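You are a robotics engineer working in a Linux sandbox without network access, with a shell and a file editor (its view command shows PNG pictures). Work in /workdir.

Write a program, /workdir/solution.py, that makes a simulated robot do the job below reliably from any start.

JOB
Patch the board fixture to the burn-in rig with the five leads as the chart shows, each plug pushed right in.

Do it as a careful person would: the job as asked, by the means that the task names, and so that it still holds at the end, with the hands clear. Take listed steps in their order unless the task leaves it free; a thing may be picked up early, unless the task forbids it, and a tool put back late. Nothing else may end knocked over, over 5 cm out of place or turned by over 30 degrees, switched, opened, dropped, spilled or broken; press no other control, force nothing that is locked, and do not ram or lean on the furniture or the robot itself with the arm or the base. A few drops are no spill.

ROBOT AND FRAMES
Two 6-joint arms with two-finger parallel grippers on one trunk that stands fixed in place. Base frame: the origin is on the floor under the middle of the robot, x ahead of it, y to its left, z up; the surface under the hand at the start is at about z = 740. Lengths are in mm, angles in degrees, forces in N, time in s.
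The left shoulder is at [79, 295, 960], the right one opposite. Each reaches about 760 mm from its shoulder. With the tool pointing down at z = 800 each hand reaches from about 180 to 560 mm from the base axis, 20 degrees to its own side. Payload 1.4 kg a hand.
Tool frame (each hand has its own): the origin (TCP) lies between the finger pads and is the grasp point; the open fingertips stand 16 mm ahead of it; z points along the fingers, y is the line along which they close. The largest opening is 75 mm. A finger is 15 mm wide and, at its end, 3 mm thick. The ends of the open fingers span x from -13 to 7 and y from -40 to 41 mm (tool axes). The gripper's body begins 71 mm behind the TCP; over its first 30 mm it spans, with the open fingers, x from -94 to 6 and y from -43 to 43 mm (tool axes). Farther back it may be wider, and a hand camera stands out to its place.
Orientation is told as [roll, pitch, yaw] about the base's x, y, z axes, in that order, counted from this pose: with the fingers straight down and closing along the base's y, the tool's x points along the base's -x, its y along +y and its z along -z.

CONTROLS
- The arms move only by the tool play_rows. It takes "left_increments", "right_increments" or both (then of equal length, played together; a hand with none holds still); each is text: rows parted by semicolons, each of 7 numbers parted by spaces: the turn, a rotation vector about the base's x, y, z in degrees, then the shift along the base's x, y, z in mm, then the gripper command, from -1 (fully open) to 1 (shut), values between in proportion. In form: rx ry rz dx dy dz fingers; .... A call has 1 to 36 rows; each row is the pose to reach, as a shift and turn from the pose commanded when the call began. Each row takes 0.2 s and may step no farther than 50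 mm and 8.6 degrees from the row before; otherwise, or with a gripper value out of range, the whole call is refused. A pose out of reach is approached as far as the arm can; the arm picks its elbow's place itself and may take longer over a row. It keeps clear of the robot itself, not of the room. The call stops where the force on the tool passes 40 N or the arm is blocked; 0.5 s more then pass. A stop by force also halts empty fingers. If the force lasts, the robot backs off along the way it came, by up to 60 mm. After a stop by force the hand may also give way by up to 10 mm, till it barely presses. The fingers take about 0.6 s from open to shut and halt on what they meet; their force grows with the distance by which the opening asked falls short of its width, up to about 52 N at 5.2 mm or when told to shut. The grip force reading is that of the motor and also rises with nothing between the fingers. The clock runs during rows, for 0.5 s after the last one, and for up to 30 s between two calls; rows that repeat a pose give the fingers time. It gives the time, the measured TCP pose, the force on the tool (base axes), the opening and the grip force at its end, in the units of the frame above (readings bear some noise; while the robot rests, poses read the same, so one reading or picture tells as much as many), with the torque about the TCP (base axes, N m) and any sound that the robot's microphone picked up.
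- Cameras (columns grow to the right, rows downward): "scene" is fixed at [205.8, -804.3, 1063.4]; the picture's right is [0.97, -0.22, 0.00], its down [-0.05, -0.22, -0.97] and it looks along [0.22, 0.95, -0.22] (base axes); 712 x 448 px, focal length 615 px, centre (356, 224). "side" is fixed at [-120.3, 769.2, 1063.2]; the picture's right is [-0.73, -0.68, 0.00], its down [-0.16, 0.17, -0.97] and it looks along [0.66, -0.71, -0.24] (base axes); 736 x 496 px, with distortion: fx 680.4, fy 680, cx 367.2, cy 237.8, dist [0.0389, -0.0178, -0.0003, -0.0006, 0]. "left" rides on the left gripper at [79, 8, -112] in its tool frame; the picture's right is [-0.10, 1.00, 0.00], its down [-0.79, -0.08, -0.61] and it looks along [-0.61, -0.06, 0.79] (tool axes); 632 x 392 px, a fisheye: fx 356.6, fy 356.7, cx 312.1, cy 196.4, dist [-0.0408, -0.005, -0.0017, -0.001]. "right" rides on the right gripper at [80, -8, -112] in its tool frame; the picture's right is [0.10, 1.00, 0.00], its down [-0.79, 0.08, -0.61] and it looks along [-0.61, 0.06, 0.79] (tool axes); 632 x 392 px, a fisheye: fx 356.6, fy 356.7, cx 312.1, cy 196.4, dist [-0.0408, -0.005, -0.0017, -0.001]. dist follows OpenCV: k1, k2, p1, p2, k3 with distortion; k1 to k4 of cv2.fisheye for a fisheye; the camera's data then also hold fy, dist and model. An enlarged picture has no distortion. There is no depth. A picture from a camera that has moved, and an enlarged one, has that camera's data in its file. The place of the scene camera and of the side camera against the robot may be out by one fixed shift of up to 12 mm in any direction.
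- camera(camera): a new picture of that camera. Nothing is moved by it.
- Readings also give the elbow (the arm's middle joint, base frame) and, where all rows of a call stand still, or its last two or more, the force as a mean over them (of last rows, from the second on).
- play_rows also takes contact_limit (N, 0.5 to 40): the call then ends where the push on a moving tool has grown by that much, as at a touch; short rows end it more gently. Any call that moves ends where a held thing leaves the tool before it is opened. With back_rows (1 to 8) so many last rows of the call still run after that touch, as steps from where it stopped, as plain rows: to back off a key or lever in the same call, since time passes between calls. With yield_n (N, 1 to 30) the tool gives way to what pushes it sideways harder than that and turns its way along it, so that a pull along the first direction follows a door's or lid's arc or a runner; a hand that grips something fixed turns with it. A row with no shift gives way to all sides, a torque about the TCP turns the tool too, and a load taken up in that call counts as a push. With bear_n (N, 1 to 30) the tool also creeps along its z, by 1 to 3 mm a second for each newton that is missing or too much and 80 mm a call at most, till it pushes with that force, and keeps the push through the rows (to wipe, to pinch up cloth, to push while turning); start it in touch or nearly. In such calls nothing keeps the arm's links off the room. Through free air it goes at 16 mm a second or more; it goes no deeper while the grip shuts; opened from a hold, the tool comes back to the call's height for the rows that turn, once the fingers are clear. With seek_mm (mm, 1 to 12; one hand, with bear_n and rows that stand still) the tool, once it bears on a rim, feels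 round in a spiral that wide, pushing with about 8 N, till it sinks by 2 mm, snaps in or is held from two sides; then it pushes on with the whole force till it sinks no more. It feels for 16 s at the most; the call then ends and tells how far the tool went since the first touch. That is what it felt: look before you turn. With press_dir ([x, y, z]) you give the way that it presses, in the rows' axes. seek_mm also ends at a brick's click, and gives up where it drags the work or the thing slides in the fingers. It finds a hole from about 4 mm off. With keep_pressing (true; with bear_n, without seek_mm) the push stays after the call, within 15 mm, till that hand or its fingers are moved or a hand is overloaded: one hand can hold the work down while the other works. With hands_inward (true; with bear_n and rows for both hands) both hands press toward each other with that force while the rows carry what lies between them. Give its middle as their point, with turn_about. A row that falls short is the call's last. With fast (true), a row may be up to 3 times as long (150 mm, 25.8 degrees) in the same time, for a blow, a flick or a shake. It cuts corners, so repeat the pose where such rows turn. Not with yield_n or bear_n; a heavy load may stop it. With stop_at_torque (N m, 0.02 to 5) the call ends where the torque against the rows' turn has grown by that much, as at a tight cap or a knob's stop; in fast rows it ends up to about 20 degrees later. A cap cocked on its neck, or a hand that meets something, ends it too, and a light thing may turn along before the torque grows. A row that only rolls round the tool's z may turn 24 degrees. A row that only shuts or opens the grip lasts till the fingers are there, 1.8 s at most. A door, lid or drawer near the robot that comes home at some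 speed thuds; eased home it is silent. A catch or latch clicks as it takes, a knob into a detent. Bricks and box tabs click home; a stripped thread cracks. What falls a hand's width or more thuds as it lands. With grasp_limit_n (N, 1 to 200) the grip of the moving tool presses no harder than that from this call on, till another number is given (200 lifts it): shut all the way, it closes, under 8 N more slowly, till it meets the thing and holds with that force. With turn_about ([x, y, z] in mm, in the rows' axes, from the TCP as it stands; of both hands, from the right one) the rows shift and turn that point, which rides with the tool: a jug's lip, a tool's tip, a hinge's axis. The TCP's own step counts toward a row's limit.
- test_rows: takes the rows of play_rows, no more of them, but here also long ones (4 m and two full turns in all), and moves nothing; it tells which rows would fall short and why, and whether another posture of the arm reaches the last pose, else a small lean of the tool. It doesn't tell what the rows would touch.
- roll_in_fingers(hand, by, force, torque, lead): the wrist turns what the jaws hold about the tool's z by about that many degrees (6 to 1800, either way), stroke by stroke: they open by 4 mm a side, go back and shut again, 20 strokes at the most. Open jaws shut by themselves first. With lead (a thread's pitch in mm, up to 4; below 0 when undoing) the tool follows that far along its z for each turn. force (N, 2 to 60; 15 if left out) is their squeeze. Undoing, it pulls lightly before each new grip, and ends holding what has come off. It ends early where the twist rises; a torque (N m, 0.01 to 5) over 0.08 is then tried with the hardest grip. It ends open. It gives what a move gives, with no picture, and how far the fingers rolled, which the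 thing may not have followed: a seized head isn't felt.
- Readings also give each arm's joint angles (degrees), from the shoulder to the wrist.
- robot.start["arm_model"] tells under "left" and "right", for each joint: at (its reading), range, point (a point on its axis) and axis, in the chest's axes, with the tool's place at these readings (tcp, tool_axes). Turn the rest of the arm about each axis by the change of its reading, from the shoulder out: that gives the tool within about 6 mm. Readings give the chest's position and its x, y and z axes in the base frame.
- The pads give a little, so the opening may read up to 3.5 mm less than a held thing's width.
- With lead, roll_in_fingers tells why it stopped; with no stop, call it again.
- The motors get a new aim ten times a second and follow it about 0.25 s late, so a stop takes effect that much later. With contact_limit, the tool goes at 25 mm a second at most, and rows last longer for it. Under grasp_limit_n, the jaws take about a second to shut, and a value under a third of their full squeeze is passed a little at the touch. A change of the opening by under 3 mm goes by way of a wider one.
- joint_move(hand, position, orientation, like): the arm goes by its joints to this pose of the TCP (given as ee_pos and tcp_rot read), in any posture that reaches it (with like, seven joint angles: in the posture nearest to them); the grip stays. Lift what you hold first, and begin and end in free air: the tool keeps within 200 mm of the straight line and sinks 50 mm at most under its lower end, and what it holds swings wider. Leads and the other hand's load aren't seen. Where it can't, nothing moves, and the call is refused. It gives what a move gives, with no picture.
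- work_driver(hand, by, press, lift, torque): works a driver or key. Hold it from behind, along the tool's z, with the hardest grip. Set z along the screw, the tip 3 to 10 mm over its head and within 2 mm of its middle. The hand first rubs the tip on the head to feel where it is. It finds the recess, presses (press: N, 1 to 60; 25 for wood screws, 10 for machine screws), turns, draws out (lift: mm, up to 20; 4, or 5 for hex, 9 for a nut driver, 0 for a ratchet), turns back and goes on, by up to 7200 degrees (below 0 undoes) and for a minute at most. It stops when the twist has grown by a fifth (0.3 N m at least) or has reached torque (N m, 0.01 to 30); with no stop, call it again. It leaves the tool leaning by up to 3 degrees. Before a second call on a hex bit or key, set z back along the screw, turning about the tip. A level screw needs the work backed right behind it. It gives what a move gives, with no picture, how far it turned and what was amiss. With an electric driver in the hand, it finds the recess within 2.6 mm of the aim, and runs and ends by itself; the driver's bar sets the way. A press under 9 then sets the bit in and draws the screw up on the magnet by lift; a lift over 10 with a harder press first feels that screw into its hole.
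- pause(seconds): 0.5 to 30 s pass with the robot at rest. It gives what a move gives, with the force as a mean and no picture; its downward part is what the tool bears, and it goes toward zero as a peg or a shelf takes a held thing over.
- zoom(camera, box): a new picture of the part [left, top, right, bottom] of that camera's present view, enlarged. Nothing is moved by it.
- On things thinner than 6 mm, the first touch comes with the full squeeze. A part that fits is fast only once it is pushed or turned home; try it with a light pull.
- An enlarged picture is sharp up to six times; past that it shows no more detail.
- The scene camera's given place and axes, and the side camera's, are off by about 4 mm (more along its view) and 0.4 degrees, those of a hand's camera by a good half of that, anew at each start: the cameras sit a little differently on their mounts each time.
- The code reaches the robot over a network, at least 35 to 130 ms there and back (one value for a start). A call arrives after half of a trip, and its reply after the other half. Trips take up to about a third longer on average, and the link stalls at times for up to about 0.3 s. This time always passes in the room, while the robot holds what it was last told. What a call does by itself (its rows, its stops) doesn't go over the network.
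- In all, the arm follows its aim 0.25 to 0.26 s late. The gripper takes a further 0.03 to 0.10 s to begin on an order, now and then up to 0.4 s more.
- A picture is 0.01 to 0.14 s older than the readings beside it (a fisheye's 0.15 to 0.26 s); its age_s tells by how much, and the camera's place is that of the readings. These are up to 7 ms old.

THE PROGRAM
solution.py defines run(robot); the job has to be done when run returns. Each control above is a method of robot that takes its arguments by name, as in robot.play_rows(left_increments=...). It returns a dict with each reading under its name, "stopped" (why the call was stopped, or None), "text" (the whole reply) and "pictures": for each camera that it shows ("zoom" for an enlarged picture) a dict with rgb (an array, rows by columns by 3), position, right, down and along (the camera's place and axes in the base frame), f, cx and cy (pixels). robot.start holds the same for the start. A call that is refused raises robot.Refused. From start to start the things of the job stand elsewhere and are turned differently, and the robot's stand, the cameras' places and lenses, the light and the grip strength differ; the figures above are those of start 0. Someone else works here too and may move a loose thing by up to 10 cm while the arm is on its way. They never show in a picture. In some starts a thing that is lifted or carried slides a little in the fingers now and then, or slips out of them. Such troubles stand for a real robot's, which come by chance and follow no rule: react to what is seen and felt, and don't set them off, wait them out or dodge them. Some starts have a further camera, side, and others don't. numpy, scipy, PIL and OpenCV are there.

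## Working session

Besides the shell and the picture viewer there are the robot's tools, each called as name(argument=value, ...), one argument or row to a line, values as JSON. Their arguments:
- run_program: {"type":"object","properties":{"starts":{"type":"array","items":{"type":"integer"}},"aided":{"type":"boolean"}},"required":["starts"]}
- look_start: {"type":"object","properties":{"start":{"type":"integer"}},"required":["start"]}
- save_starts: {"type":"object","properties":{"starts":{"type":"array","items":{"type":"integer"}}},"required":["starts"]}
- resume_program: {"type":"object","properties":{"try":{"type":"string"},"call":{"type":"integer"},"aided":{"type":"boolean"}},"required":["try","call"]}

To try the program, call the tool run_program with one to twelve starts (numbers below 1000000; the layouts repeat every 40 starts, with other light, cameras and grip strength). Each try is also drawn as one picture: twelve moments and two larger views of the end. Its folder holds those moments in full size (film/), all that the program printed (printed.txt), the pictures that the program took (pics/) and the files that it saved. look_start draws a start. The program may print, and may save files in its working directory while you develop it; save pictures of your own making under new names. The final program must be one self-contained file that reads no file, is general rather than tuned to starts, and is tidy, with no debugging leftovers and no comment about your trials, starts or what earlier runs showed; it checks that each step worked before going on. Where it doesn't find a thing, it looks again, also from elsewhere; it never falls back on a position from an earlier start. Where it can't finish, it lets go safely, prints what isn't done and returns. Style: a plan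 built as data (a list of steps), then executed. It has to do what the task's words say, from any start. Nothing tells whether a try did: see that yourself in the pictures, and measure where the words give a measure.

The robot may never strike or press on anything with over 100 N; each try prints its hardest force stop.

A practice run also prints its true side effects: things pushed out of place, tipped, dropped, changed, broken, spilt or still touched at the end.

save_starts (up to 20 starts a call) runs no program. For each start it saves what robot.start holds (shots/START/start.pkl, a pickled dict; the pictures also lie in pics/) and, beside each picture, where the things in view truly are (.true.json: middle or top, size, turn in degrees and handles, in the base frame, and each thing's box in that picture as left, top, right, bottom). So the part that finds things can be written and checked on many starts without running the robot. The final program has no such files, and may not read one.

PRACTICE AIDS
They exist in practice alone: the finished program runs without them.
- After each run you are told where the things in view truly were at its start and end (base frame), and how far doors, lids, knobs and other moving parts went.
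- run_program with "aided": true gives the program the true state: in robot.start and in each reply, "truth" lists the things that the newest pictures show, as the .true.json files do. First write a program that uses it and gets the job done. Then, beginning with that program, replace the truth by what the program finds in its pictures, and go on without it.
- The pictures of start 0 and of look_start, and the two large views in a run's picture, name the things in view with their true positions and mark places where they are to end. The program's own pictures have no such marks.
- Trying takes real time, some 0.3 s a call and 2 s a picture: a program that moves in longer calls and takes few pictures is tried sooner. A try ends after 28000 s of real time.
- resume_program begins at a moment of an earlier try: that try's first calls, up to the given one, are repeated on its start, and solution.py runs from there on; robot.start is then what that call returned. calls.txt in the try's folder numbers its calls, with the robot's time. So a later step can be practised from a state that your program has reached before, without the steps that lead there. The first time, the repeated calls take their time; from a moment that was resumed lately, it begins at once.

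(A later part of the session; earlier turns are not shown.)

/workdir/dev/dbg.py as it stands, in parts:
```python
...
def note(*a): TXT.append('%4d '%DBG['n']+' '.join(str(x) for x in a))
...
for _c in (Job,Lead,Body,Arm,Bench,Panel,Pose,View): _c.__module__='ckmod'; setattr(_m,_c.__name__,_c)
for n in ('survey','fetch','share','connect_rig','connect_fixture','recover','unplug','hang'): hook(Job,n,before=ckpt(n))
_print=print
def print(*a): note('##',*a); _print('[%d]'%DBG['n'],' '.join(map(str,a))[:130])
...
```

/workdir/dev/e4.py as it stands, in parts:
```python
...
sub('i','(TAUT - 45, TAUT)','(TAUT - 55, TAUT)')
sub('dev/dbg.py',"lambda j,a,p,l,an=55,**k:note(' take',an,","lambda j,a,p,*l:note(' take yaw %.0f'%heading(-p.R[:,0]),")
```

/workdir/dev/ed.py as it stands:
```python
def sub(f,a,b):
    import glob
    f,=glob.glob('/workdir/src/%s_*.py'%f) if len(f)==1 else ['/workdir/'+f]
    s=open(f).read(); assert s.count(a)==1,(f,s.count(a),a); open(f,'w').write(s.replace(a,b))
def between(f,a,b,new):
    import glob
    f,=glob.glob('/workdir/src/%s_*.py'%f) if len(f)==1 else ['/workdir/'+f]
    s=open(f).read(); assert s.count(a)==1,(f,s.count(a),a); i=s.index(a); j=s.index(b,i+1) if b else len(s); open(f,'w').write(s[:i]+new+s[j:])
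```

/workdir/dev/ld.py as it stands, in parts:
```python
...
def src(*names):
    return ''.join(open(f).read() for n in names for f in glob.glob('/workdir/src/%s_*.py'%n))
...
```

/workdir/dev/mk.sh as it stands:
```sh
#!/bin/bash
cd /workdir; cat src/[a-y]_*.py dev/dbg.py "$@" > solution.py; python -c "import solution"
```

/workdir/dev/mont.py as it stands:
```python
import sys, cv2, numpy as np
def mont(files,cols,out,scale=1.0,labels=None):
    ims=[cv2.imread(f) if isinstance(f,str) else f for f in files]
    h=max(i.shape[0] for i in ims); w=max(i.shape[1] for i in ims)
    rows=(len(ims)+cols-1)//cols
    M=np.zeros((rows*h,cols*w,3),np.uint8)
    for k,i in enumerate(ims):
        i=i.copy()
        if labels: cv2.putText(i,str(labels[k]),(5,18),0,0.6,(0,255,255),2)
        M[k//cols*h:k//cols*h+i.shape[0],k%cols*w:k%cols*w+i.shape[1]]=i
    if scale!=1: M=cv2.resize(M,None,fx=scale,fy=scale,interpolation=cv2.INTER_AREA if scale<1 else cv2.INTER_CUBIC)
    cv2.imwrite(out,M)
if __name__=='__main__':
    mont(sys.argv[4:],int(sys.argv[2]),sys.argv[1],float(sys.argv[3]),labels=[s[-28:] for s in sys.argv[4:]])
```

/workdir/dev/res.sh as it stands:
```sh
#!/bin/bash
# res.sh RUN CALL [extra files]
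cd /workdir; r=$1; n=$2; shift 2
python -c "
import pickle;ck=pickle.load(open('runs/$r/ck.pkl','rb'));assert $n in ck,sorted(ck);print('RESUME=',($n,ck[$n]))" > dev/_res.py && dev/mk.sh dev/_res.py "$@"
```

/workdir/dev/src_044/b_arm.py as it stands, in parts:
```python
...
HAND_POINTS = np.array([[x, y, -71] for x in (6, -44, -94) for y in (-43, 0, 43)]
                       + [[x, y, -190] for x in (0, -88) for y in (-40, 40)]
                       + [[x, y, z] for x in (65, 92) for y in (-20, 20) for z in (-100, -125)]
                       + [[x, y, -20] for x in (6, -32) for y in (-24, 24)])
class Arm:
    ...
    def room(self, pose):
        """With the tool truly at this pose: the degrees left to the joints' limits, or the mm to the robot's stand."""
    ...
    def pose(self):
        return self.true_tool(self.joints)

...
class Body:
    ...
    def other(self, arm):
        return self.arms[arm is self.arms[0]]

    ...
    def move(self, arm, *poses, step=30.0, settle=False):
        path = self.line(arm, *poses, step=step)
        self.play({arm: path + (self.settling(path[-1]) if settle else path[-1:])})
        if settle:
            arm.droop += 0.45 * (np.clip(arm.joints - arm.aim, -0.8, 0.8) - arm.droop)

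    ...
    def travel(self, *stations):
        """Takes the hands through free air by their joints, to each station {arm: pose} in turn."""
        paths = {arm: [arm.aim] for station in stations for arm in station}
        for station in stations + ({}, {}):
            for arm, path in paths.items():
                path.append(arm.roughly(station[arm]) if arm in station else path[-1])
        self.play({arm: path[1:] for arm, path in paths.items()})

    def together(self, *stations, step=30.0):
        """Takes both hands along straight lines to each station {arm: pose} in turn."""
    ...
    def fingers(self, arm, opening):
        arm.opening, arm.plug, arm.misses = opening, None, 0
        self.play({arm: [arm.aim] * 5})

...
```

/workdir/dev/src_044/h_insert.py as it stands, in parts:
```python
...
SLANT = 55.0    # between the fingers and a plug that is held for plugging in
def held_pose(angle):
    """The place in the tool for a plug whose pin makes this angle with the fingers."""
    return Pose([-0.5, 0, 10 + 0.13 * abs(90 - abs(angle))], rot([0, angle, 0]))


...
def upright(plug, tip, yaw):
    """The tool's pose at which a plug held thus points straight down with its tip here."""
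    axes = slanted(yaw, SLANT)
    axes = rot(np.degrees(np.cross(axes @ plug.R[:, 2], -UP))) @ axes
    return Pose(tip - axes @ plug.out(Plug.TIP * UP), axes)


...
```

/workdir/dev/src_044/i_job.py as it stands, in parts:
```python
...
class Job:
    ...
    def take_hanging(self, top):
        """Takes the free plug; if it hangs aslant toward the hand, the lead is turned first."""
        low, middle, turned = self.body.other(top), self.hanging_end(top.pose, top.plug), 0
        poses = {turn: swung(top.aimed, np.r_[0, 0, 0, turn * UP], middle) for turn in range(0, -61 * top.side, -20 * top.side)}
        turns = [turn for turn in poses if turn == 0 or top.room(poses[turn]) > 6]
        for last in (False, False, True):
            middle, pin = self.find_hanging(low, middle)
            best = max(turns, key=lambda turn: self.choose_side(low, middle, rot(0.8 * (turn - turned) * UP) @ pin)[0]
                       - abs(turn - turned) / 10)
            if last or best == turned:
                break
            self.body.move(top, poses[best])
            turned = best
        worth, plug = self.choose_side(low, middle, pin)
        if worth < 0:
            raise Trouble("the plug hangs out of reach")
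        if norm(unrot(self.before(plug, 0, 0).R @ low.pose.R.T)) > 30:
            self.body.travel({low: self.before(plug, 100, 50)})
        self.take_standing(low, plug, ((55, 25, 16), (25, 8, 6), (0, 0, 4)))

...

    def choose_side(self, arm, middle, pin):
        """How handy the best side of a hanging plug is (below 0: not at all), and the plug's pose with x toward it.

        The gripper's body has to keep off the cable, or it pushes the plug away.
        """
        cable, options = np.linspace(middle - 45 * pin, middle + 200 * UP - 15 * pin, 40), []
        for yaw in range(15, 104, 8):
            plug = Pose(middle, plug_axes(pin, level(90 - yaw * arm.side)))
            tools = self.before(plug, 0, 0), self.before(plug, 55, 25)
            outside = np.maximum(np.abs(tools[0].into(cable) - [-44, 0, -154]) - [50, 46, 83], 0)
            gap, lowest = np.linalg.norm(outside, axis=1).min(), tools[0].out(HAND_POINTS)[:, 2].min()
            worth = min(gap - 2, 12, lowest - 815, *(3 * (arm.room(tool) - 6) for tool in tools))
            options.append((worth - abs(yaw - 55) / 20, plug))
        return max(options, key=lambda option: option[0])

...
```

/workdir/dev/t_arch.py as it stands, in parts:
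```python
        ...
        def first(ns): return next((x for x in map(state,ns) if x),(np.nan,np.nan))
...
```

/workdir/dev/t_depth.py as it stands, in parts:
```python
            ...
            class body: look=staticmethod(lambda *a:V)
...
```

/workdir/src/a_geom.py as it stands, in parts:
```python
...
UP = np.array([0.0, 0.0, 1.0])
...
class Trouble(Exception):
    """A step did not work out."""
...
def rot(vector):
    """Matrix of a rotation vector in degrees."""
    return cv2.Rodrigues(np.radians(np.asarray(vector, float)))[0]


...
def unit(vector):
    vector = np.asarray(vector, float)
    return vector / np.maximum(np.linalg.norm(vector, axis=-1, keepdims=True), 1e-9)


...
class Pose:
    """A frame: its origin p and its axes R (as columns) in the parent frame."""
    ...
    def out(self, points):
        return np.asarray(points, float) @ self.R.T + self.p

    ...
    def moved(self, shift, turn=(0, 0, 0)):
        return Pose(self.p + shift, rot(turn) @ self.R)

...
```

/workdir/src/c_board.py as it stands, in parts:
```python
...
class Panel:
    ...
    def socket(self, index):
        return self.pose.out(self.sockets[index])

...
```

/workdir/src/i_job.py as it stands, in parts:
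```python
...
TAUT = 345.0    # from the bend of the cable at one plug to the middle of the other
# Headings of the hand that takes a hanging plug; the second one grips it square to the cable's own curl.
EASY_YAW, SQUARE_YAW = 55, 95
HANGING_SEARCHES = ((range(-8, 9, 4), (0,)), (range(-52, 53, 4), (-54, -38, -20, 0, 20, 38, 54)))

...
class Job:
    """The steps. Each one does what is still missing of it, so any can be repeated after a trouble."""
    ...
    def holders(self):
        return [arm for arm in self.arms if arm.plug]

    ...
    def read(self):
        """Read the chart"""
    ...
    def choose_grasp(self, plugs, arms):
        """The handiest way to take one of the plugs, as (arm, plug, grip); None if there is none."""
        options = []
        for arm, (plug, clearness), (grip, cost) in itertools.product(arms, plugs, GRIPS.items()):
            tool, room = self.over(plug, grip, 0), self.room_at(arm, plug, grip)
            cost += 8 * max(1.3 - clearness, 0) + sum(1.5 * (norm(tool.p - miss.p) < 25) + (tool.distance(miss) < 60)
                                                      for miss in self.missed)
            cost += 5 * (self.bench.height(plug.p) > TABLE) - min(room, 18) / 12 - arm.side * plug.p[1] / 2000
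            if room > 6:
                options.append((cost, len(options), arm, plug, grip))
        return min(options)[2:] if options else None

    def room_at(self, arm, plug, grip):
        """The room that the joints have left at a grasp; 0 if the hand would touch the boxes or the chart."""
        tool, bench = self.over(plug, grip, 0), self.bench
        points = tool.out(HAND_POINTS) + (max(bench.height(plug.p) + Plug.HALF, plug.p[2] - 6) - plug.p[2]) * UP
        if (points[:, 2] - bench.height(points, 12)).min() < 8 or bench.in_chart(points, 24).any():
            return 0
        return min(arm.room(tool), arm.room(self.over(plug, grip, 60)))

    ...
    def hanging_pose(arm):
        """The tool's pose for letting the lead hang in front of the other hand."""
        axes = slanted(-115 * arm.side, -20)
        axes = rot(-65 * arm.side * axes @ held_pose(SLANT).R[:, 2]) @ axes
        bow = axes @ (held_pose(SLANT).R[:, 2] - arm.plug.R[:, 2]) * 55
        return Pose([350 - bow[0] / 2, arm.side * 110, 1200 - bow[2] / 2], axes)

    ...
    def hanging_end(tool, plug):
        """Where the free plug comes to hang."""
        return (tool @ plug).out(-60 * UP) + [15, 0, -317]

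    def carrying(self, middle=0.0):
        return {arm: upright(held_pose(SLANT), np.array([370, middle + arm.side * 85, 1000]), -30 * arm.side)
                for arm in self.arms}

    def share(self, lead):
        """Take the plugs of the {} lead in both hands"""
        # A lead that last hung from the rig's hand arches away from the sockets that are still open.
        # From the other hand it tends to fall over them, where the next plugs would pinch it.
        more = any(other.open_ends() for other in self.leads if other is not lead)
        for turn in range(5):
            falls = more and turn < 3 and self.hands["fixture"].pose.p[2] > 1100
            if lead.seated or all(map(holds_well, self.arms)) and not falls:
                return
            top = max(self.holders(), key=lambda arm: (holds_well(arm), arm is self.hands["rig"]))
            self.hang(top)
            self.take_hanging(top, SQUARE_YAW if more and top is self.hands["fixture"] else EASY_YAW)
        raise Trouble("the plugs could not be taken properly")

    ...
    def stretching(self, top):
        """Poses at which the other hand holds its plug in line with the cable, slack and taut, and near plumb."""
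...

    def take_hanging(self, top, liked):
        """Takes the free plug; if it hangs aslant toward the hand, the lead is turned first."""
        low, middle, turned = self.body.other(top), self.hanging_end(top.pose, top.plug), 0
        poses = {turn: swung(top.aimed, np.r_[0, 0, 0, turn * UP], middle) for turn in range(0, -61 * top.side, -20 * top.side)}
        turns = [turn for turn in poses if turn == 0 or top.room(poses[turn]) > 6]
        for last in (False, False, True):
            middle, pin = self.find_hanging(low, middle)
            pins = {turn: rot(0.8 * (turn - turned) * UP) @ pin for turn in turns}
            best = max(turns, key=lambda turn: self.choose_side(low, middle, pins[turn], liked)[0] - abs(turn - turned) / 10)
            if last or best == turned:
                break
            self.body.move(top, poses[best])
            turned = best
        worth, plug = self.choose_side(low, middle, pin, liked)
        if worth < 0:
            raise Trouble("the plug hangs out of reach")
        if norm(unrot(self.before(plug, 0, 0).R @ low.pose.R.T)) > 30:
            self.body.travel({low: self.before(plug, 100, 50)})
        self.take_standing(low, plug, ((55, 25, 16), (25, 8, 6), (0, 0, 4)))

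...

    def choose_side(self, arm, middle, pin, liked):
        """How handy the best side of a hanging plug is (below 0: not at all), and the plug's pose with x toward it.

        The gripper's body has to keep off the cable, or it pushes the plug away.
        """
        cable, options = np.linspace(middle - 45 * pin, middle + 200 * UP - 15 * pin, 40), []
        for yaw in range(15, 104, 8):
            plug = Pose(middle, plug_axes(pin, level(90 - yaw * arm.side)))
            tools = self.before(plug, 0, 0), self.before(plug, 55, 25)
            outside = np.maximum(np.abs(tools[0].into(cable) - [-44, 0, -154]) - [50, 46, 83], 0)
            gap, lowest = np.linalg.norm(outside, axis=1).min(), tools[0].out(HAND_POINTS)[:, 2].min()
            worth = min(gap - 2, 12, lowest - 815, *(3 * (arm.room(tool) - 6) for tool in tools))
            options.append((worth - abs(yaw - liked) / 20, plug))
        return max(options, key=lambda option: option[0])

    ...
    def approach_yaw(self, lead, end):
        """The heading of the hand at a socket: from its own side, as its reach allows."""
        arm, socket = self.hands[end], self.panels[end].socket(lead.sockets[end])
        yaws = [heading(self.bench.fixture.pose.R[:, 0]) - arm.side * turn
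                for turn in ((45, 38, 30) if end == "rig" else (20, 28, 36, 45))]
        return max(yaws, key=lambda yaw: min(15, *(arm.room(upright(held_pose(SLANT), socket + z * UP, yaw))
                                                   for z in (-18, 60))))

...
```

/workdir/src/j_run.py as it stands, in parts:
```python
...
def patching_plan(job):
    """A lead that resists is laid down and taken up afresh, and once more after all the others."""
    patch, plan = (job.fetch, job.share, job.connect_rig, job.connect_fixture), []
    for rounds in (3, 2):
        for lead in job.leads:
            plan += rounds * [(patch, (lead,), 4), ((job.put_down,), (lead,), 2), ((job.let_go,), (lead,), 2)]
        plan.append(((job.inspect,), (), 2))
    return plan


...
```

```bash
cd /workdir; cat > dev/x_lean.py <<'E'
def _state(j,l,tag):
    r=j.body.robot.camera(camera='scene'); T=r['truth']; pl=[np.array(t['centre']) for t in T if t['name']==l.colour+' plug']; ld=[t for t in T if t['name']==l.colour+' lead']
    DBG['n']+=1
    if len(pl)==2 and ld:
        d=(pl[0]-pl[1])*[1,1,0]; d*=np.sign(d[0]); c=np.array(ld[0]['centre'])-(pl[0]+pl[1])/2
        note('STATE',tag,'lean %.0f z %.0f'%(c@np.cross(UP,unit(d)),c[2]),ld[0]['centre'],pl)
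    else: note('STATE',tag,'unseen',ld and ld[0]['centre'],pl)
def _x(j,l):
    arm,panel=j.hands['fixture'],j.bench.fixture
    yaw=j.approach_yaw(l,'fixture'); s=panel.socket(l.sockets['fixture'])
    P=lambda off:upright(arm.plug,s+panel.pose.R@off,yaw)
    def tilt(p,a): return Pose(p.p,rot(-arm.side*a*panel.pose.R[:,0])@p.R)
    _state(j,l,'waiting')
    j.body.move(arm,P([-45,0,50])); _state(j,l,'before')
    j.body.move(arm,P([0,0,30])); _state(j,l,'over')
    for a,aside,h in ((60,0,90),(90,0,90),(70,90,80),(90,150,80)):
        t=[tilt(P([-30,arm.side*aside,h]),a),tilt(P([-30,0,h]),a)]
        note('room',[round(arm.room(p)) for p in t],'lowest',[round(p.out(HAND_POINTS)[:,2].min()) for p in t])
        if min(arm.room(p) for p in t)<2 or min(p.out(HAND_POINTS)[:,2].min() for p in t)<790: continue
        j.body.move(arm,P([-30,0,h]),*t); _state(j,l,'tilted %d %d'%(a,aside))
        j.body.move(arm,P([-30,0,h]),P([0,0,30]),settle=True); _state(j,l,'back')
    raise Halt
Job.connect_fixture=_x
E
dev/res.sh 048_start43 154 dev/x_lean.py; cd dev; python - <<'E'
from ld import *
G={}; exec(src(*'abcdefgh'),G); globals().update({k:v for k,v in G.items() if k[0]!='_'})
p=upright(held_pose(SLANT),np.array([430,30,860.]),20)
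print(p.p,p.R.round(2))
for a in (0,30,60,90):
    q=Pose(p.p,rot([a,0,0])@p.R); print(a,q.out(HAND_POINTS).min(0).round(),q.out(np.array([80,-8,-112.])).round())
E
```

```text
[418.53  25.83 893.94] [[-0.54 -0.34  0.77]
 [-0.2   0.94  0.28]
 [-0.82  0.   -0.57]]
0 [259. -65. 876.] [292. -29. 893.]
30 [ 259. -128.  846.] [292. -21. 866.]
60 [ 259. -168.  829.] [292.  -0. 846.]
90 [ 259. -155.  803.] [292.  27. 839.]
```

resume_program(
  try="048_start43",
  call=154,
  aided=true,
)

```text
start 43: the program ran to its end; ended at 389 s after 9 calls; force stops 0; side effects: patch white lead a is still touched; picture: runs/051_start43/film.png
truly, at the start (base frame, mm): red lead middle [370.0, -271.0, 743.0]; red plug middle [424.0, -182.0, 746.0], turned -58.0 degrees; red plug middle [382.0, -168.0, 746.0], turned -51.0 degrees; black lead middle [664.0, 386.0, 743.0]; black plug middle [715.0, 296.0, 746.0], turned -76.0 degrees; black plug middle [673.0, 282.0, 746.0], turned -67.0 degrees; yellow lead middle [429.0, 406.0, 745.0]; yellow plug middle [408.0, 304.0, 746.0], turned -115.0 degrees; yellow plug middle [368.0, 323.0, 746.0], turned -115.0 degrees; blue lead middle [432.0, 387.0, 744.0]; blue plug middle [498.0, 308.0, 746.0], turned -175.0 degrees; blue plug middle [459.0, 288.0, 746.0], turned 165.0 degrees; white lead middle [585.0, -255.0, 743.0]; white plug middle [556.0, -155.0, 746.0], turned -30.0 degrees; white plug middle [517.0, -176.0, 746.0], turned -26.0 degrees
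truly, at the end (base frame, mm): red lead middle [368.0, -272.0, 743.0]; red plug middle [424.0, -182.0, 746.0], turned 7.0 degrees; red plug middle [373.0, -169.0, 746.0], turned 112.0 degrees; black lead middle [664.0, 386.0, 743.0]; black plug middle [715.0, 296.0, 746.0], turned -76.0 degrees; black plug middle [673.0, 282.0, 746.0], turned -67.0 degrees; yellow lead middle [429.0, 406.0, 745.0]; yellow plug middle [408.0, 304.0, 746.0], turned -115.0 degrees; yellow plug middle [368.0, 323.0, 746.0], turned -115.0 degrees; blue lead middle [432.0, 387.0, 744.0]; blue plug middle [498.0, 308.0, 746.0], turned -175.0 degrees; blue plug middle [459.0, 288.0, 746.0], turned 165.0 degrees; white lead middle [518.0, 39.0, 850.0]; white plug middle [449.0, 28.0, 826.0], turned 21.0 degrees; white plug middle [555.0, -38.0, 809.0], turned -48.0 degrees; patch chart middle [766.0, -32.0, 873.0], turned -93.0 degrees
```

```bash
cd /workdir; cut -c1-200 runs/051_start43/notes.txt; grep -n "def reach" -A22 src/b_arm.py; grep -n "def room" -A14 src/b_arm.py
```

```text
 154 SURVEY
 154 fix [460.   73.5 771.2] 0.7 [7, 5]
 154 chart [('white', 0, 1), ('yellow', 2, 3), ('blue', 3, 0), ('black', 4, 2), ('red', 6, 4)] [664.3 -14.6 740.2] -2
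 154 FETCH white
 154 SHARE white
 154 CONNECT_RIG white
 155 STATE waiting lean 38 z 70 [478.0, -27.0, 901.0] [array([415., -92., 852.]), array([555., -38., 809.])]
 157 STATE before lean 41 z 42 [491.0, 35.0, 872.0] [array([404.,  29., 850.]), array([555., -38., 809.])]
 159 STATE over lean 47 z 38 [515.0, 37.0, 855.0] [array([442.,  24., 824.]), array([555., -38., 809.])]
 159 room [4, 4] lowest [831, 831]
 161 STATE tilted 60 0 lean 24 z 52 [500.0, 18.0, 905.0] [array([418.,  34., 897.]), array([555., -38., 809.])]
 163 STATE back lean 46 z 32 [518.0, 39.0, 850.0] [array([449.,  28., 826.]), array([555., -38., 809.])]
 163 room [-33, -33] lowest [804, 804]
 163 room [-23, -13] lowest [817, 817]
 163 room [-52, -34] lowest [794, 794]
108:    def reach(self, pose, near):
109-        """The aim at which the tool truly rests at this pose."""
110-        joints, room = self.solve(pose, near)
111-        aim = joints - self.bend(joints) - self.droop
112-        if room < -5 or self.margin(aim) < 0:
113-            raise Trouble(f"the {self.name} hand cannot reach {pose.p.round()}")
114-        return aim
115-
116-    def roughly(self, pose):
117-        """An aim for a pose in free air, drawn in and turned as far as the joints need to be at ease."""
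118-        inward = unit((self.points[0] - pose.p) * [1, 1, 0])
119-        for distance in range(0, 240, 12):
120-            joints = self.solve(pose.moved(distance * inward))[0]
121-            aim = joints - self.bend(joints) - self.droop
122-            if aim[2] > self.limits[2, 0] + 12:
123-                return np.clip(aim, self.limits[:, 0] + 6, self.limits[:, 1] - 6)
124-        raise Trouble(f"the {self.name} hand cannot reach {pose.p.round()}")
125-
126-    @property
127-    def pose(self):
128-        return self.true_tool(self.joints)
129-
130-    @property
99:    def room(self, pose):
100-        """With the tool truly at this pose: the degrees left to the joints' limits, or the mm to the robot's stand."""
101-        joints, room = self.solve(pose)
102-        if room < -5:
103-            return room
104-        joints = joints - self.bend(joints)
105-        x, _, z = self.tool(joints).out(HAND_POINTS).T
106-        return min(self.margin(joints), np.maximum(x - STAND_FRONT, z - STAND_TOP).min())
107-
108-    def reach(self, pose, near):
109-        """The aim at which the tool truly rests at this pose."""
110-        joints, room = self.solve(pose, near)
111-        aim = joints - self.bend(joints) - self.droop
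112-        if room < -5 or self.margin(aim) < 0:
113-            raise Trouble(f"the {self.name} hand cannot reach {pose.p.round()}")
```

```bash
cd /workdir; grep -n "def share" -A62 runs/049_start43/solution.py; grep -n "SHAPE\|STOP\|##" runs/049_start43/notes.txt | cut -c1-150 | head -40; python dev/ed.py 2>/dev/null; cat dev/ed.py
```

```text
570:def share_found(view, pixels, signs, found):
571-    """The share that was found of as much of the panels' outline as the picture can show."""
572-    showing = view.shows(pixels, 4) & ~((signs < 0) & view.burnt(pixels))
573-    return found.sum() / max((showing | found).sum(), 30)
574-
575-
576-def find_rows(view, z):
577-    """Rows of evenly spaced dark discs, as lists of pixels from right to left."""
578-    image, visible, points = view.flattened(Pose(z * UP), np.arange(200, 800), np.arange(-420, 420))
579-    grey = cv2.GaussianBlur(np.log(image.mean(-1) + 20), (0, 0), 0.8)
580-    steps = [ndimage.shift(grey, -10.5 * d[:2], order=1) - ndimage.shift(grey, -4.8 * d[:2], order=1)
581-             for d in circle(12)]
582-    response = np.sort(steps, 0)[:4].mean(0) * ndimage.minimum_filter(visible, 21)
583-    response = cv2.GaussianBlur(response, (0, 0), 1.5)
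584-    peaks = (response == ndimage.maximum_filter(response, 15)) & (response > 0.04)
585-    spots, rows = points[peaks], {}
586-    for i, j in itertools.permutations(range(len(spots)), 2):
587-        step = spots[j] - spots[i]
588-        if not (27 < norm(step) < 52 and step[1] > abs(step[0])):
589-            continue
590-        chain = [i, j]
591-        for _ in range(2):
592-            while True:
593-                gaps = np.linalg.norm(spots - 2 * spots[chain[-1]] + spots[chain[-2]], axis=1)
594-                if gaps.min() > 4.5:
595-                    break
596-                chain.append(gaps.argmin())
597-            chain.reverse()
598-        rows[tuple(chain)] = response[peaks][chain].sum()
599-    return [view.project(spots[list(c)]) for c in sorted(rows, key=rows.get, reverse=True)]
600-
601-
602-def swung(pose, x, about):
603-    """A pose shifted by x[:3] and turned by x[3:6] about a point."""
604-    turn = rot(x[3:6])
605-    return Pose(turn @ (pose.p - about) + about + x[:3], turn @ pose.R)
606-
607-
608-def track(view, panels, reach, spread=(8, 8, 8, 2, 2, 2), first=2.0):
609-    """Corrects the view's pose on the panels; gives the share of their outline that was found."""
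610-    seen_from = [view.pose.inverse() @ panel.pose for panel in panels]
611-    signs = np.concatenate([panel.signs for panel in panels])
612-    sockets = np.vstack([p.out(panel.sockets) for p, panel in zip(seen_from, panels)])
613-    middle = sockets[np.argsort(np.abs(view.pixels(sockets) - view.size / 2).sum(1))[:3]].mean(0)
614-    per_mm = view.focal[0] / middle[2]
615-
616-    def outline(x):
617-        return outlines(view, panels, [swung(p, x, middle) for p in seen_from])
618-
619-    pixels, normals = outline(np.zeros(6))
620-    near = view.shows(pixels, 0)
621-    if near.sum() < 30:
622-        return 0.0, None
623-    stride = max(1.5, 0.5 * per_mm)
624-    shift = best_shift(view, pixels[near], normals[near], signs[near], reach * per_mm, stride)[0]
625-    start = np.r_[shift / per_mm, 0, 0, 0, 0]
626-    reaches = np.maximum(np.geomspace(first, 0.3, 6) * per_mm, 1.5)
627-    x, cov, found = fit_outline(view, outline, signs, start, spread, reaches,
628-                                usable=view.shows(outline(start)[0]))
629-    view.pose = panels[0].pose @ swung(seen_from[0], x, middle).inverse()
630-    return share_found(view, outline(x)[0], signs, found), (middle + x[:3], cov)
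631-
632-
--
1587:    def share(self, lead):
1588-        """Take the plugs of the {} lead in both hands"""
1589-        for _ in range(4):
1590-            if lead.seated or all(map(holds_well, self.arms)):
1591-                return
1592-            top = max(self.holders(), key=holds_well)
1593-            self.hang(top)
1594-            self.take_hanging(top)
1595-        raise Trouble("the plugs could not be taken properly")
1596-
1597-    @staticmethod
1598-    def facing(point, yaw):
1599-        """The tool's pose for a look at a hanging plug."""
1600-        return Pose(point - 125 * level(yaw) + 60 * UP, slanted(yaw, SLANT))
1601-
1602-    def stretching(self, top):
1603-        """Poses at which the other hand holds its plug in line with the cable, slack and taut, and near plumb."""
1604-        low, options = self.body.other(top), []
1605-        angle, root = held_angle(low), (self.hanging_pose(top) @ top.plug).out(-35 * UP)
1606-        for yaw, more in itertools.product(range(60, 111, 10), (5, 15, 25)):
1607-            across = level(yaw * top.side + 90)
1608-            axes = plug_axes(rot((max(abs(angle) - 60, 0) + more) * across) @ -UP, across)
1609-            poses = [grasp(Pose(root + length * axes[:, 2], axes), np.sign(angle) * across, angle)
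1610-                     for length in (TAUT - 55, TAUT)]
1611-            options.append((min(20, *map(low.room, poses)) - more / 4 - yaw / 100, poses))
1612-        return max(options, key=lambda option: option[0])[1]
1613-
1614-    def stretch(self, top):
1615-        """Draws a lead that both hands hold straight down from this one. Gives the other hand's pose."""
1616-        low, (slack, taut) = self.body.other(top), self.stretching(top)
1617-        if top.pose.p[2] < 1100:
1618-            self.body.together(self.carrying())
1619-        self.body.travel({top: self.hanging_pose(top), low: slack})
1620-        self.body.move(low, taut, step=8)
1621-        return taut
1622-
1623-    def hang(self, top):
1624-        """Lets the lead hang from this hand alone. A bend stays in the cable, so it is drawn straight first."""
1625-        body, low, hang = self.body, self.body.other(top), self.hanging_pose(top)
1626-        ready = self.facing(self.hanging_end(hang, top.plug), 95 * top.side).moved([-30, -top.side * 70, 30])
1627-        if low.plug:
1628-            taut = self.stretch(top)
1629-            body.fingers(low, 50)
1630-            body.travel({low: taut.moved(-70 * taut.R[:, 2])}, {low: ready.moved([0, -top.side * 60, 40])})
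1631-        else:
1632-            # The free plug trails along in front of the fixture and comes down from above the seated leads.
1633-            aside = np.clip(top.side * top.pose.p[1] - 60, 0, 150)
1634-            if top.pose.p[2] < 1030:
1635-                body.travel({top: Pose([310 + aside / 2, top.side * (110 + 1.3 * aside), 1030], slanted(0, 10))})
1636-            body.travel({top: hang.moved([aside / 5, top.side * max(aside, 100), 50]), low: ready})
1637-            body.move(top, hang, step=15)
1638-
1639-    def take_hanging(self, top):
1640-        """Takes the free plug; if it hangs aslant toward the hand, the lead is turned first."""
1641-        low, middle, turned = self.body.other(top), self.hanging_end(top.pose, top.plug), 0
1642-        poses = {turn: swung(top.aimed, np.r_[0, 0, 0, turn * UP], middle) for turn in range(0, -61 * top.side, -20 * top.side)}
1643-        turns = [turn for turn in poses if turn == 0 or top.room(poses[turn]) > 6]
1644-        for last in (False, False, True):
1645-            middle, pin = self.find_hanging(low, middle)
1646-            best = max(turns, key=lambda turn: self.choose_side(low, middle, rot(0.8 * (turn - turned) * UP) @ pin)[0]
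1647-                       - abs(turn - turned) / 10)
1648-            if last or best == turned:
1649-                break
6: 133 SHAPE white
16: 150   STOP None [('heard', 'snap')]
23: 168   STOP None [('heard', 'snap')]
43: 214 SHAPE yellow
54: 232   STOP None [('heard', 'snap')]
55: 233   STOP stopped in row 10 (left hand): the arm was blocked; the commanded pose is now the measured one []
57: 236   STOP None [('heard', 'pop')]
64: 249   STOP stopped in row 22 (left hand): the arm was blocked; the commanded pose is now the measured one [('heard', 'snap')]
65: 250   STOP stopped in row 13 (left hand): the arm was blocked; the commanded pose is now the measured one []
67: 253   STOP None [('heard', 'pop')]
73: 264   STOP None [('heard', 'snap')]
80: 282   STOP None [('heard', 'snap')]
91: 306 ## Pick up the blue lead: the fingers missed the plug
102: 334 ## Pick up the blue lead: the blue plug is no longer there
111: 362 ## Pick up the blue lead: the fingers missed the plug
155: 454 SHAPE blue
165: 470   STOP None [('heard', 'snap')]
172: 488   STOP None [('heard', 'snap')]
193: 531 SHAPE black
203: 547   STOP None [('heard', 'snap')]
210: 565   STOP None [('heard', 'snap')]
231: 610 SHAPE red
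241: 627   STOP None [('heard', 'snap')]
249: 647   STOP None [('heard', 'snap')]
250: 648   STOP stopped in row 10 (right hand): the arm was blocked; the commanded pose is now the measured one []
260: 665 ## All leads are patched as the chart shows.
261: 665 ## VERDICT 10 seen; OK
def sub(f,a,b):
    import glob
    f,=glob.glob('/workdir/src/%s_*.py'%f) if len(f)==1 else ['/workdir/'+f]
    s=open(f).read(); assert s.count(a)==1,(f,s.count(a),a); open(f,'w').write(s.replace(a,b))
def between(f,a,b,new):
    import glob
    f,=glob.glob('/workdir/src/%s_*.py'%f) if len(f)==1 else ['/workdir/'+f]
    s=open(f).read(); assert s.count(a)==1,(f,s.count(a),a); i=s.index(a); j=s.index(b,i+1) if b else len(s); open(f,'w').write(s[:i]+new+s[j:])
```

```bash
cd /workdir; grep -n "def shape" -A14 runs/049_start43/solution.py; sed -n 43,112p runs/049_start43/notes.txt | cut -c1-165
```

```text
1687:    def shape(self, lead):
1688-        """Shape the {} lead into an arch"""
1689-        # The cable keeps the bend that it gets at the upper plug. At the rig, that bend makes
1690-        # the arch lean away from the sockets that are still open, where a plug would pinch it.
1691-        if not lead.seated:
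1692-            top, level_pair = self.hands["rig"], self.carrying()
1693-            self.stretch(top)
1694-            self.body.together({arm: pose.moved([0, 0, 120] if arm is top else [0, top.side * 70, -80])
1695-                                for arm, pose in level_pair.items()}, level_pair)
1696-
1697-    # ---- plugging in
1698-
1699-    def approach_yaw(self, lead, end):
1700-        """The heading of the hand at a socket: from its own side, as its reach allows."""
1701-        arm, socket = self.hands[end], self.panels[end].socket(lead.sockets[end])
 214 SHAPE yellow
 217 CONNECT_RIG yellow
 219  standing 16 [ 372.8   85.8 1019.7] [ 1.   1.  -0.5] tilt [-0.6  0.8] sh0.95 sc0.91 T:yel [-9.8 -4.8  1.3] t2
 219  side left [ 2.6 -0.2 20. ] a57 s-0 r-1 seen [55.3] sh0.95 sc0.91 pin [-1.8  1.5] T:yel [-8.8 -3.7  0.8] t2
 220  standing 16 [ 374.6  -89.4 1016.1] [ 5.7 -6.1 -0.6] tilt [-1.1  0.6] sh0.83 sc0.82 T:yel [-14.6   4.4   1.9] t1
 220  side right [-0.2  0.3 14.6] a55 s-0 r-28 seen [55.1] sh0.83 sc0.82 pin [-0.8 -0.6] T:yel [-8.9 -1.7  1.2] t1
 223   tip [ 2.  -0.8 18.6] tr0.76 ps0.89 [ 2.5 -0.2 20.1] a57 s-0 r-1 F [ 0.1  0.3 -0.5] T:yel [-7.  -4.6 32.8] t1
 225   tip [-4.8 -2.8 -0.6] tr0.70 ps0.65 [ 3.1 -0.1 19.1] a57 s-0 r-1 F [-0.2 -0.8  2.1] T:yel [-13.   -2.6  13.8] t1
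 227   tip [ 0.7 -0.1 -3.2] tr0.68 ps0.75 [ 3.2 -0.  18.8] a57 s-0 r-2 F [-2.9 -0.7  0.7] T:yel [-7.  -4.6 10.8] t1
 229   tip [ 0.3 -0.3 -9.4] tr0.62 ps0.87 [ 3.3 -0.1 18.7] a57 s-1 r-2 F [-2.2 -0.2  7.8] T:yel [-7.  -4.6  4.8] t1
 231   tip [-0.1  0.2 -9.9] tr0.66 ps0.93 [ 3.3 -0.1 18.7] a57 s-1 r-2 F [-2.6  0.2  9.2] T:yel [-7.  -4.6  3.8] t1
 232   STOP None [('heard', 'snap')]
 233   STOP stopped in row 10 (left hand): the arm was blocked; the commanded pose is now the measured one []
 235   tip [  0.1   0.2 -12.5] tr0.63 ps0.73 [ 3.3 -0.1 18.7] a57 s-1 r-2 F [-1.5 -1.3  3.3] T:yel [-7.  -4.6  0.8] t1
 236   STOP None [('heard', 'pop')]
 236  RAKE 1
 238   tip [12.4 12.2 11. ] tr0.78 ps0.65 [ 3.2 -0.  18.8] a57 s-0 r-2 F [0.8 0.6 0.5] T:yel [11.  -4.6 24.8] t2
 242   tip [ 0.1 -2.4 -0.4] tr0.69 ps0.64 [ 2.6 -0.1 19.3] a57 s-0 r-2 F [-0.4 -0.5  1.5] T:yel [-10.   -4.6  13.8] t0
 244   tip [ 1.4 -0.3 -3.8] tr0.73 ps0.64 [ 3.  -0.1 19.1] a57 s-0 r-2 F [-1.6 -1.7  2.2] T:yel [-6.  -4.6 10.8] t1
 246   tip [ 1.1 -0.4 -9.6] tr0.64 ps0.80 [ 3.2 -0.1 18.7] a57 s-1 r-2 F [-2.5 -0.6  7.7] T:yel [-7.  -4.6  4.8] t1
 248   tip [  0.8  -0.1 -11.1] tr0.63 ps0.90 [ 3.  -0.1 19. ] a57 s-1 r-2 F [-1.  -0.3  9.7] T:yel [-7.  -4.6  2.8] t1
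 249   STOP stopped in row 22 (left hand): the arm was blocked; the commanded pose is now the measured one [('heard', 'snap')]
 250   STOP stopped in row 13 (left hand): the arm was blocked; the commanded pose is now the measured one []
 252   tip [  1.1   0.3 -11.1] tr0.58 ps0.73 [ 2.8 -0.1 19.2] a57 s-0 r-2 F [-3.4 -0.5  5.6] T:yel [-7.  -4.6  2.8] t1
 253   STOP None [('heard', 'pop')]
 253  RAKE -1
 255   tip [14.6 12.8 15. ] tr0.86 ps0.80 [ 3.  -0.1 19. ] a57 s-0 r-2 F [-0.1 -0.1  0.5] T:yel [13.  -4.6 28.8] t1
 259   tip [-2.8  2.4 -0.7] tr0.74 ps0.82 [ 3.5 -0.1 18.5] a57 s-0 r-2 F [-1.4 -0.8  2.1] T:yel [-8.   0.4 13.8] t0
 261   tip [ 1.1 -0.2 -3.8] tr0.71 ps0.87 [ 3.2 -0.  18.7] a57 s-0 r-2 F [-3.5  0.3  1.9] T:yel [-7.  -4.6 10.8] t1
 263   tip [-0.1  0.3 -9.7] tr0.66 ps0.93 [ 3.3 -0.  18.7] a57 s-0 r-2 F [-3.  -1.1 10.6] T:yel [-7.  -4.6  3.8] t0
 264   STOP None [('heard', 'snap')]
 267   tip [ -0.5   0.4 -13.9] tr0.61 ps0.90 [ 3.5 -0.  18.4] a57 s-0 r-2 F [-2.4 -0.1  5.9] T:yel [-7.  -4.6 -0.2] t1
 272 CONNECT_FIXTURE yellow
 275   tip [ 4.8  1.  13.8] tr0.88 ps0.93 [-3.7  0.2 20.7] a55 s0 r1 F [-1.2 -0.5 -0.4] T:yel [-3.6 -1.5 28.8] t1
 277   tip [-1.5 -2.2 -0.6] tr0.80 ps0.82 [-3.2  0.2 19.9] a55 s0 r1 F [-0.8  0.1  1.1] T:yel [-8.6 -6.5 14.8] t0
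 279   tip [ 1.4  0.1 -3.8] tr0.77 ps0.87 [-2.9  0.2 19.5] a55 s0 r2 F [-3.3 -2.7  2.2] T:yel [-6.6 -3.5 11.8] t1
 281   tip [ 0.9  0.1 -9.7] tr0.76 ps0.83 [-3.1  0.2 19.5] a55 s0 r2 F [-2.6 -0.4  8.9] T:yel [-6.6 -3.5  5.8] t0
 282   STOP None [('heard', 'snap')]
 285   tip [  0.2  -0.1 -14.5] tr0.52 ps0.80 [-2.3  0.2 18.8] a55 s0 r2 F [-2.3 -0.7  3.5] T:yel [-6.6 -3.5  0.8] t0
 290 FETCH blue
 293  lying 14 None None sh0.25 sc0.48 T:blu [77.9 58.1  1.2] t90
 294  lying 14 [461.6 242.  747.8] 47 dip-13 q1.25 sh0.76 sc0.59 T:blu [-4.6 -2.   0.2] t78
 294  grasp left [461.6 242.  747.8] (-90, 0)
 297  lying 14 [442.7 260.3 739.6] 38 dip0 q1.62 sh0.85 sc0.78 T:blu [-2.7 -7.3  6.4] t90
 298  lying 14 [459.5 247.2 741.9] 48 dip0 q1.46 sh0.75 sc0.71 T:blu [-2.5 -7.2  6.1] t78
 298  grasp left [442.7 260.3 739.6] (-90, 0)
 301  lying 22 [441.8 258.4 742.7] 38 dip-0 q1.46 sh0.75 sc0.72 T:blu [-1.8 -5.4  3.3] t90
 303  lying 7 [441.2 257.1 744.1] 38 dip-0 q1.46 sh0.76 sc0.70 T:blu [-1.2 -4.1  1.9] t90
 306 ## Pick up the blue lead: the fingers missed the plug
 306 RECOVER
 313 FETCH blue
 324  lying 14 [459.4 246.9 737.5] 31 dip0 q1.37 sh0.77 sc0.59 T:blu [-10.4  -3.9   8.5] t90
 325  lying 14 [460.1 247.  736.9] 31 dip-0 q1.27 sh0.71 sc0.57 T:blu [-11.1  -4.    9.1] t90
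 325  grasp left [459.4 246.9 737.5] (-70, 0)
 328  lying 14 [458.7 254.5 744.4] 32 dip-24 q1.05 sh0.57 sc0.58 T:blu [ -9.7 -11.5   1.6] t90
 328  grasp left [458.7 254.5 744.4] (-90, -8)
 331  lying 14 [451.4 248.9 740.5] 31 dip-0 q1.57 sh0.82 sc0.75 T:blu [-2.4 -5.9  5.5] t90
 331  grasp left [451.4 248.9 740.5] (-70, 0)
 334  lying 14 None None sh0.38 sc0.58 T:blu [-2.4 -5.9  5.5] t90
 334 ## Pick up the blue lead: the blue plug is no longer there
 334 RECOVER
 340 FETCH blue
 351  lying 14 [459.1 246.9 737.5] 31 dip-0 q1.28 sh0.72 sc0.56 T:blu [-10.1  -3.9   8.5] t90
 351  grasp left [459.1 246.9 737.5] (-90, 0)
 354  lying 14 [452.1 250.1 742.5] 31 dip-0 q1.52 sh0.80 sc0.72 T:blu [-3.1 -7.1  3.5] t90
 354  grasp left [452.1 250.1 742.5] (-90, 0)
 357  lying 22 [451.5 248.7 741.9] 31 dip-0 q1.36 sh0.67 sc0.69 T:blu [-2.5 -5.7  4.1] t90
 359  lying 7 [450.  247.2 743.8] 31 dip-0 q1.35 sh0.71 sc0.64 T:blu [-1.  -4.2  2.2] t90
 362 ## Pick up the blue lead: the fingers missed the plug
 362 RECOVER
```

```bash
cd /workdir/dev; cp -r ../src src_050; python - <<'E'
from ed import *
sub('i','''# Headings of the hand that takes a hanging plug; the second one grips it square to the cable's own curl.
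EASY_YAW, SQUARE_YAW = 55, 95
''','')
between('i','''        # A lead that last hung from the rig's hand arches''','''    @staticmethod
    def facing''','''        for _ in range(4):
            if lead.seated or all(map(holds_well, self.arms)):
                return
            top = max(self.holders(), key=holds_well)
            self.hang(top)
            self.take_hanging(top)
        raise Trouble("the plugs could not be taken properly")

    def shape(self, lead):
        """Shape the {} lead into an arch"""
        # The cable keeps the bend that it gets at the upper plug. At the rig, that bend makes
        # the arch lean away from the sockets that are still open, where a plug would pinch it.
        top, pair = self.hands["rig"], self.carrying()
        if not lead.seated and self.hands["fixture"].pose.p[2] > 1100:
            self.stretch(top)
            self.body.together({arm: pose.moved([0, 0, 120] if arm is top else [0, top.side * 70, -80])
                                for arm, pose in pair.items()}, pair)

''')
between('i','''    def hang(self, top):''','''            body.fingers(low, 50)''','''    def stretch(self, top):
        """Draws a lead that both hands hold straight down from this one. Gives the other hand's pose."""
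        low, (slack, taut) = self.body.other(top), self.stretching(top)
        self.body.together(self.carrying())
        self.body.travel({top: self.hanging_pose(top), low: slack})
        self.body.move(low, taut, step=8)
        return taut

    def hang(self, top):
        """Lets the lead hang from this hand alone. A bend stays in the cable, so it is drawn straight first."""
        body, low, hang = self.body, self.body.other(top), self.hanging_pose(top)
        ready = self.facing(self.hanging_end(hang, top.plug), 95 * top.side).moved([-30, -top.side * 70, 30])
        if low.plug:
            taut = self.stretch(top)
''')
sub('i','def take_hanging(self, top, liked):','def take_hanging(self, top):')
sub('i','self.choose_side(low, middle, pins[turn], liked)[0]','self.choose_side(low, middle, pins[turn])[0]')
sub('i','self.choose_side(low, middle, pin, liked)','self.choose_side(low, middle, pin)')
sub('i','def choose_side(self, arm, middle, pin, liked):','def choose_side(self, arm, middle, pin):')
sub('i','abs(yaw - liked) / 20','abs(yaw - 55) / 20')
sub('j','(job.fetch, job.share, job.connect_rig, job.connect_fixture)','(job.fetch, job.share, job.shape, job.connect_rig, job.connect_fixture)')
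sub('i','''            if room > 6:
                options.append''','''            cost += 3 * (arm is self.hands["fixture"] and any(self.curls_over(arm, plug, other) for other, _ in plugs))
            if room > 6:
                options.append''')
sub('i','''    def room_at(self''','''    @staticmethod
    def curls_over(arm, plug, other):
        """Whether a lead that lies in a U, if taken by this plug, would curl away from the hand when it is plugged in."""
        aside = np.cross(plug.R[:, 2], UP) @ (other.p - plug.p)
        return arm.side * aside > 15 and plug.R[:, 2] @ other.R[:, 2] > 0.5

    def room_at(self''')
sub('dev/dbg.py',"'fetch','share',","'fetch','share','shape',")
E
grep -n "def grasp" -A4 ../src/h_insert.py; grep -n "def plug_axes" -A8 ../src/*.py; grep -n "def lying" -A5 ../src/*.py; grep -n "def plug_guesses" -A45 ../src/g_search.py
```

```text
23:def grasp(plug, across, angle=SLANT):
24-    """The tool's pose for taking a plug with the fingers closing along across."""
25-    return Pose(plug.p, plug_axes(plug.R[:, 2], across)) @ held_pose(angle).inverse()
26-
27-
../src/e_plug.py:49:def plug_axes(pin, across):
../src/e_plug.py-50-    """Axes of a plug with this direction of its pin and a flat facing about across."""
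../src/e_plug.py-51-    pin = unit(pin)
../src/e_plug.py-52-    across = unit(across - (across @ pin) * pin)
../src/e_plug.py-53-    return np.c_[np.cross(across, pin), across, pin]
../src/e_plug.py-54-
../src/e_plug.py-55-
../src/e_plug.py-56-def seen_axis(rough, sights):
../src/e_plug.py-57-    """A plug's rough direction, corrected by sights (its pose, the camera's place), which tell it across the view."""
../src/g_search.py:8:def lying(point, yaw):
../src/g_search.py-9-    return Pose(point, plug_axes(level(yaw), UP))
../src/g_search.py-10-
../src/g_search.py-11-
../src/g_search.py-12-def plug_colour(view, pose):
../src/g_search.py-13-    """The colour of a lying plug at this pose in the camera."""
57:def plug_guesses(view, colour, bench, near=None):
58-    """Likely poses of lying plugs of a colour, the likeliest first."""
59-    guesses = []
60-    for pixel, yaw in plug_blobs(view, colour, bench, near):
61-        point = view.on_height(pixel, bench.height(view.on_height(pixel, FIXTURE_TOP + Plug.HALF)) + Plug.HALF)
62-        poses = [view.pose.inverse() @ lying(point, yaw + end + turn) for end in (0, 180) for turn in (-10, -5, 0, 5, 10)]
63-        score, pose = match_plug(view, poses, 6)[0]
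64-        if score > 0.36 and plug_colour(view, pose) == colour:
65-            guesses.append((score, view.pose @ pose))
66-    return [pose for _, pose in sorted(guesses, key=lambda guess: -guess[0])]
67-
68-
```

```bash
cd /workdir/dev; cat > t_home.py <<'E'
import glob,re,sys
rows=[]
for f in sorted(sum((glob.glob('../runs/%s*/notes.txt'%a) for a in sys.argv[1:]),[])):
    L=open(f).read().split('\n'); pushes=0; snapped=False
    for i,l in enumerate(L):
        if 'CONNECT' in l or 'RAKE' in l: pushes=0; snapped=False; where=l.split()[1][-3:] if 'CONNECT' in l else where
        if 'snap' in l: snapped=True
        m=re.match(r' *(\d+)   tip \[(.*?)\] tr(\S+).*F \[(.*?)\] T:\w+ \[(.*?)\]',l)
        if m:
            z=float(m[2].split()[2]); t=float(m[5].split()[2])
            if snapped: rows.append((pushes,z,t,float(m[3]),where,f.split('/')[2],m[1])); snapped=False
            elif z<-6: pushes+=1
import collections
print(len(rows),collections.Counter((r[0],round(r[2])) for r in rows))
for r in sorted(rows):
    if r[0]>=3 or r[1]>-13.8 or r[2]>1.4: print(r)
E
python t_home.py 044 048 049 050
```

```text
116 Counter({(1, 0): 40, (1, 1): 40, (2, 0): 13, (2, 1): 10, (3, 1): 5, (0, 1): 4, (4, 0): 1, (4, 1): 1, (0, 0): 1, (2, 3): 1})
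(1, -13.7, -0.4, 0.59, 'RIG', '044_start15', '403')
(1, -13.7, -0.3, 0.71, 'RIG', '044_start47', '392')
(1, -12.5, -0.2, 0.44, 'RIG', '050_start43', '170')
(2, -13.7, -0.3, 0.66, 'RIG', '044_start47', '313')
(2, -13.1, -0.2, 0.56, 'RIG', '044_start40', '282')
(2, -12.6, 0.9, 0.46, 'URE', '044_start40', '220')
(2, -12.5, 0.8, 0.63, 'RIG', '049_start43', '235')
(2, -11.1, 2.8, 0.58, 'RIG', '049_start43', '252')
(3, -14.4, 0.9, 0.69, 'URE', '048_start49', '443')
(3, -14.3, 0.9, 0.6, 'URE', '048_start49', '152')
(3, -14.1, 1.0, 0.68, 'URE', '048_start48', '355')
(3, -11.5, 1.2, 0.45, 'URE', '044_start8', '222')
(3, -10.4, 0.9, 0.49, 'URE', '048_start49', '426')
(4, -13.7, 0.1, 0.64, 'RIG', '044_start8', '200')
(4, -13.4, 0.8, 0.7, 'RIG', '048_start43', '544')
```

```bash
cd /workdir; python - <<'E'
import sys; sys.path.insert(0,'dev')
from ed import *
sub('i','''"""Whether a lead that lies in a U, if taken by this plug, would curl away from the hand when it is plugged in."""''','''"""Whether a lead that lies in a U would curl over the open sockets, if this plug went into the fixture."""''')
E
dev/mk.sh; python -c "
import ast;ast.parse(open('solution.py').read())"; python -m pyflakes solution.py 2>/dev/null | head
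```

```text
(no output)
```

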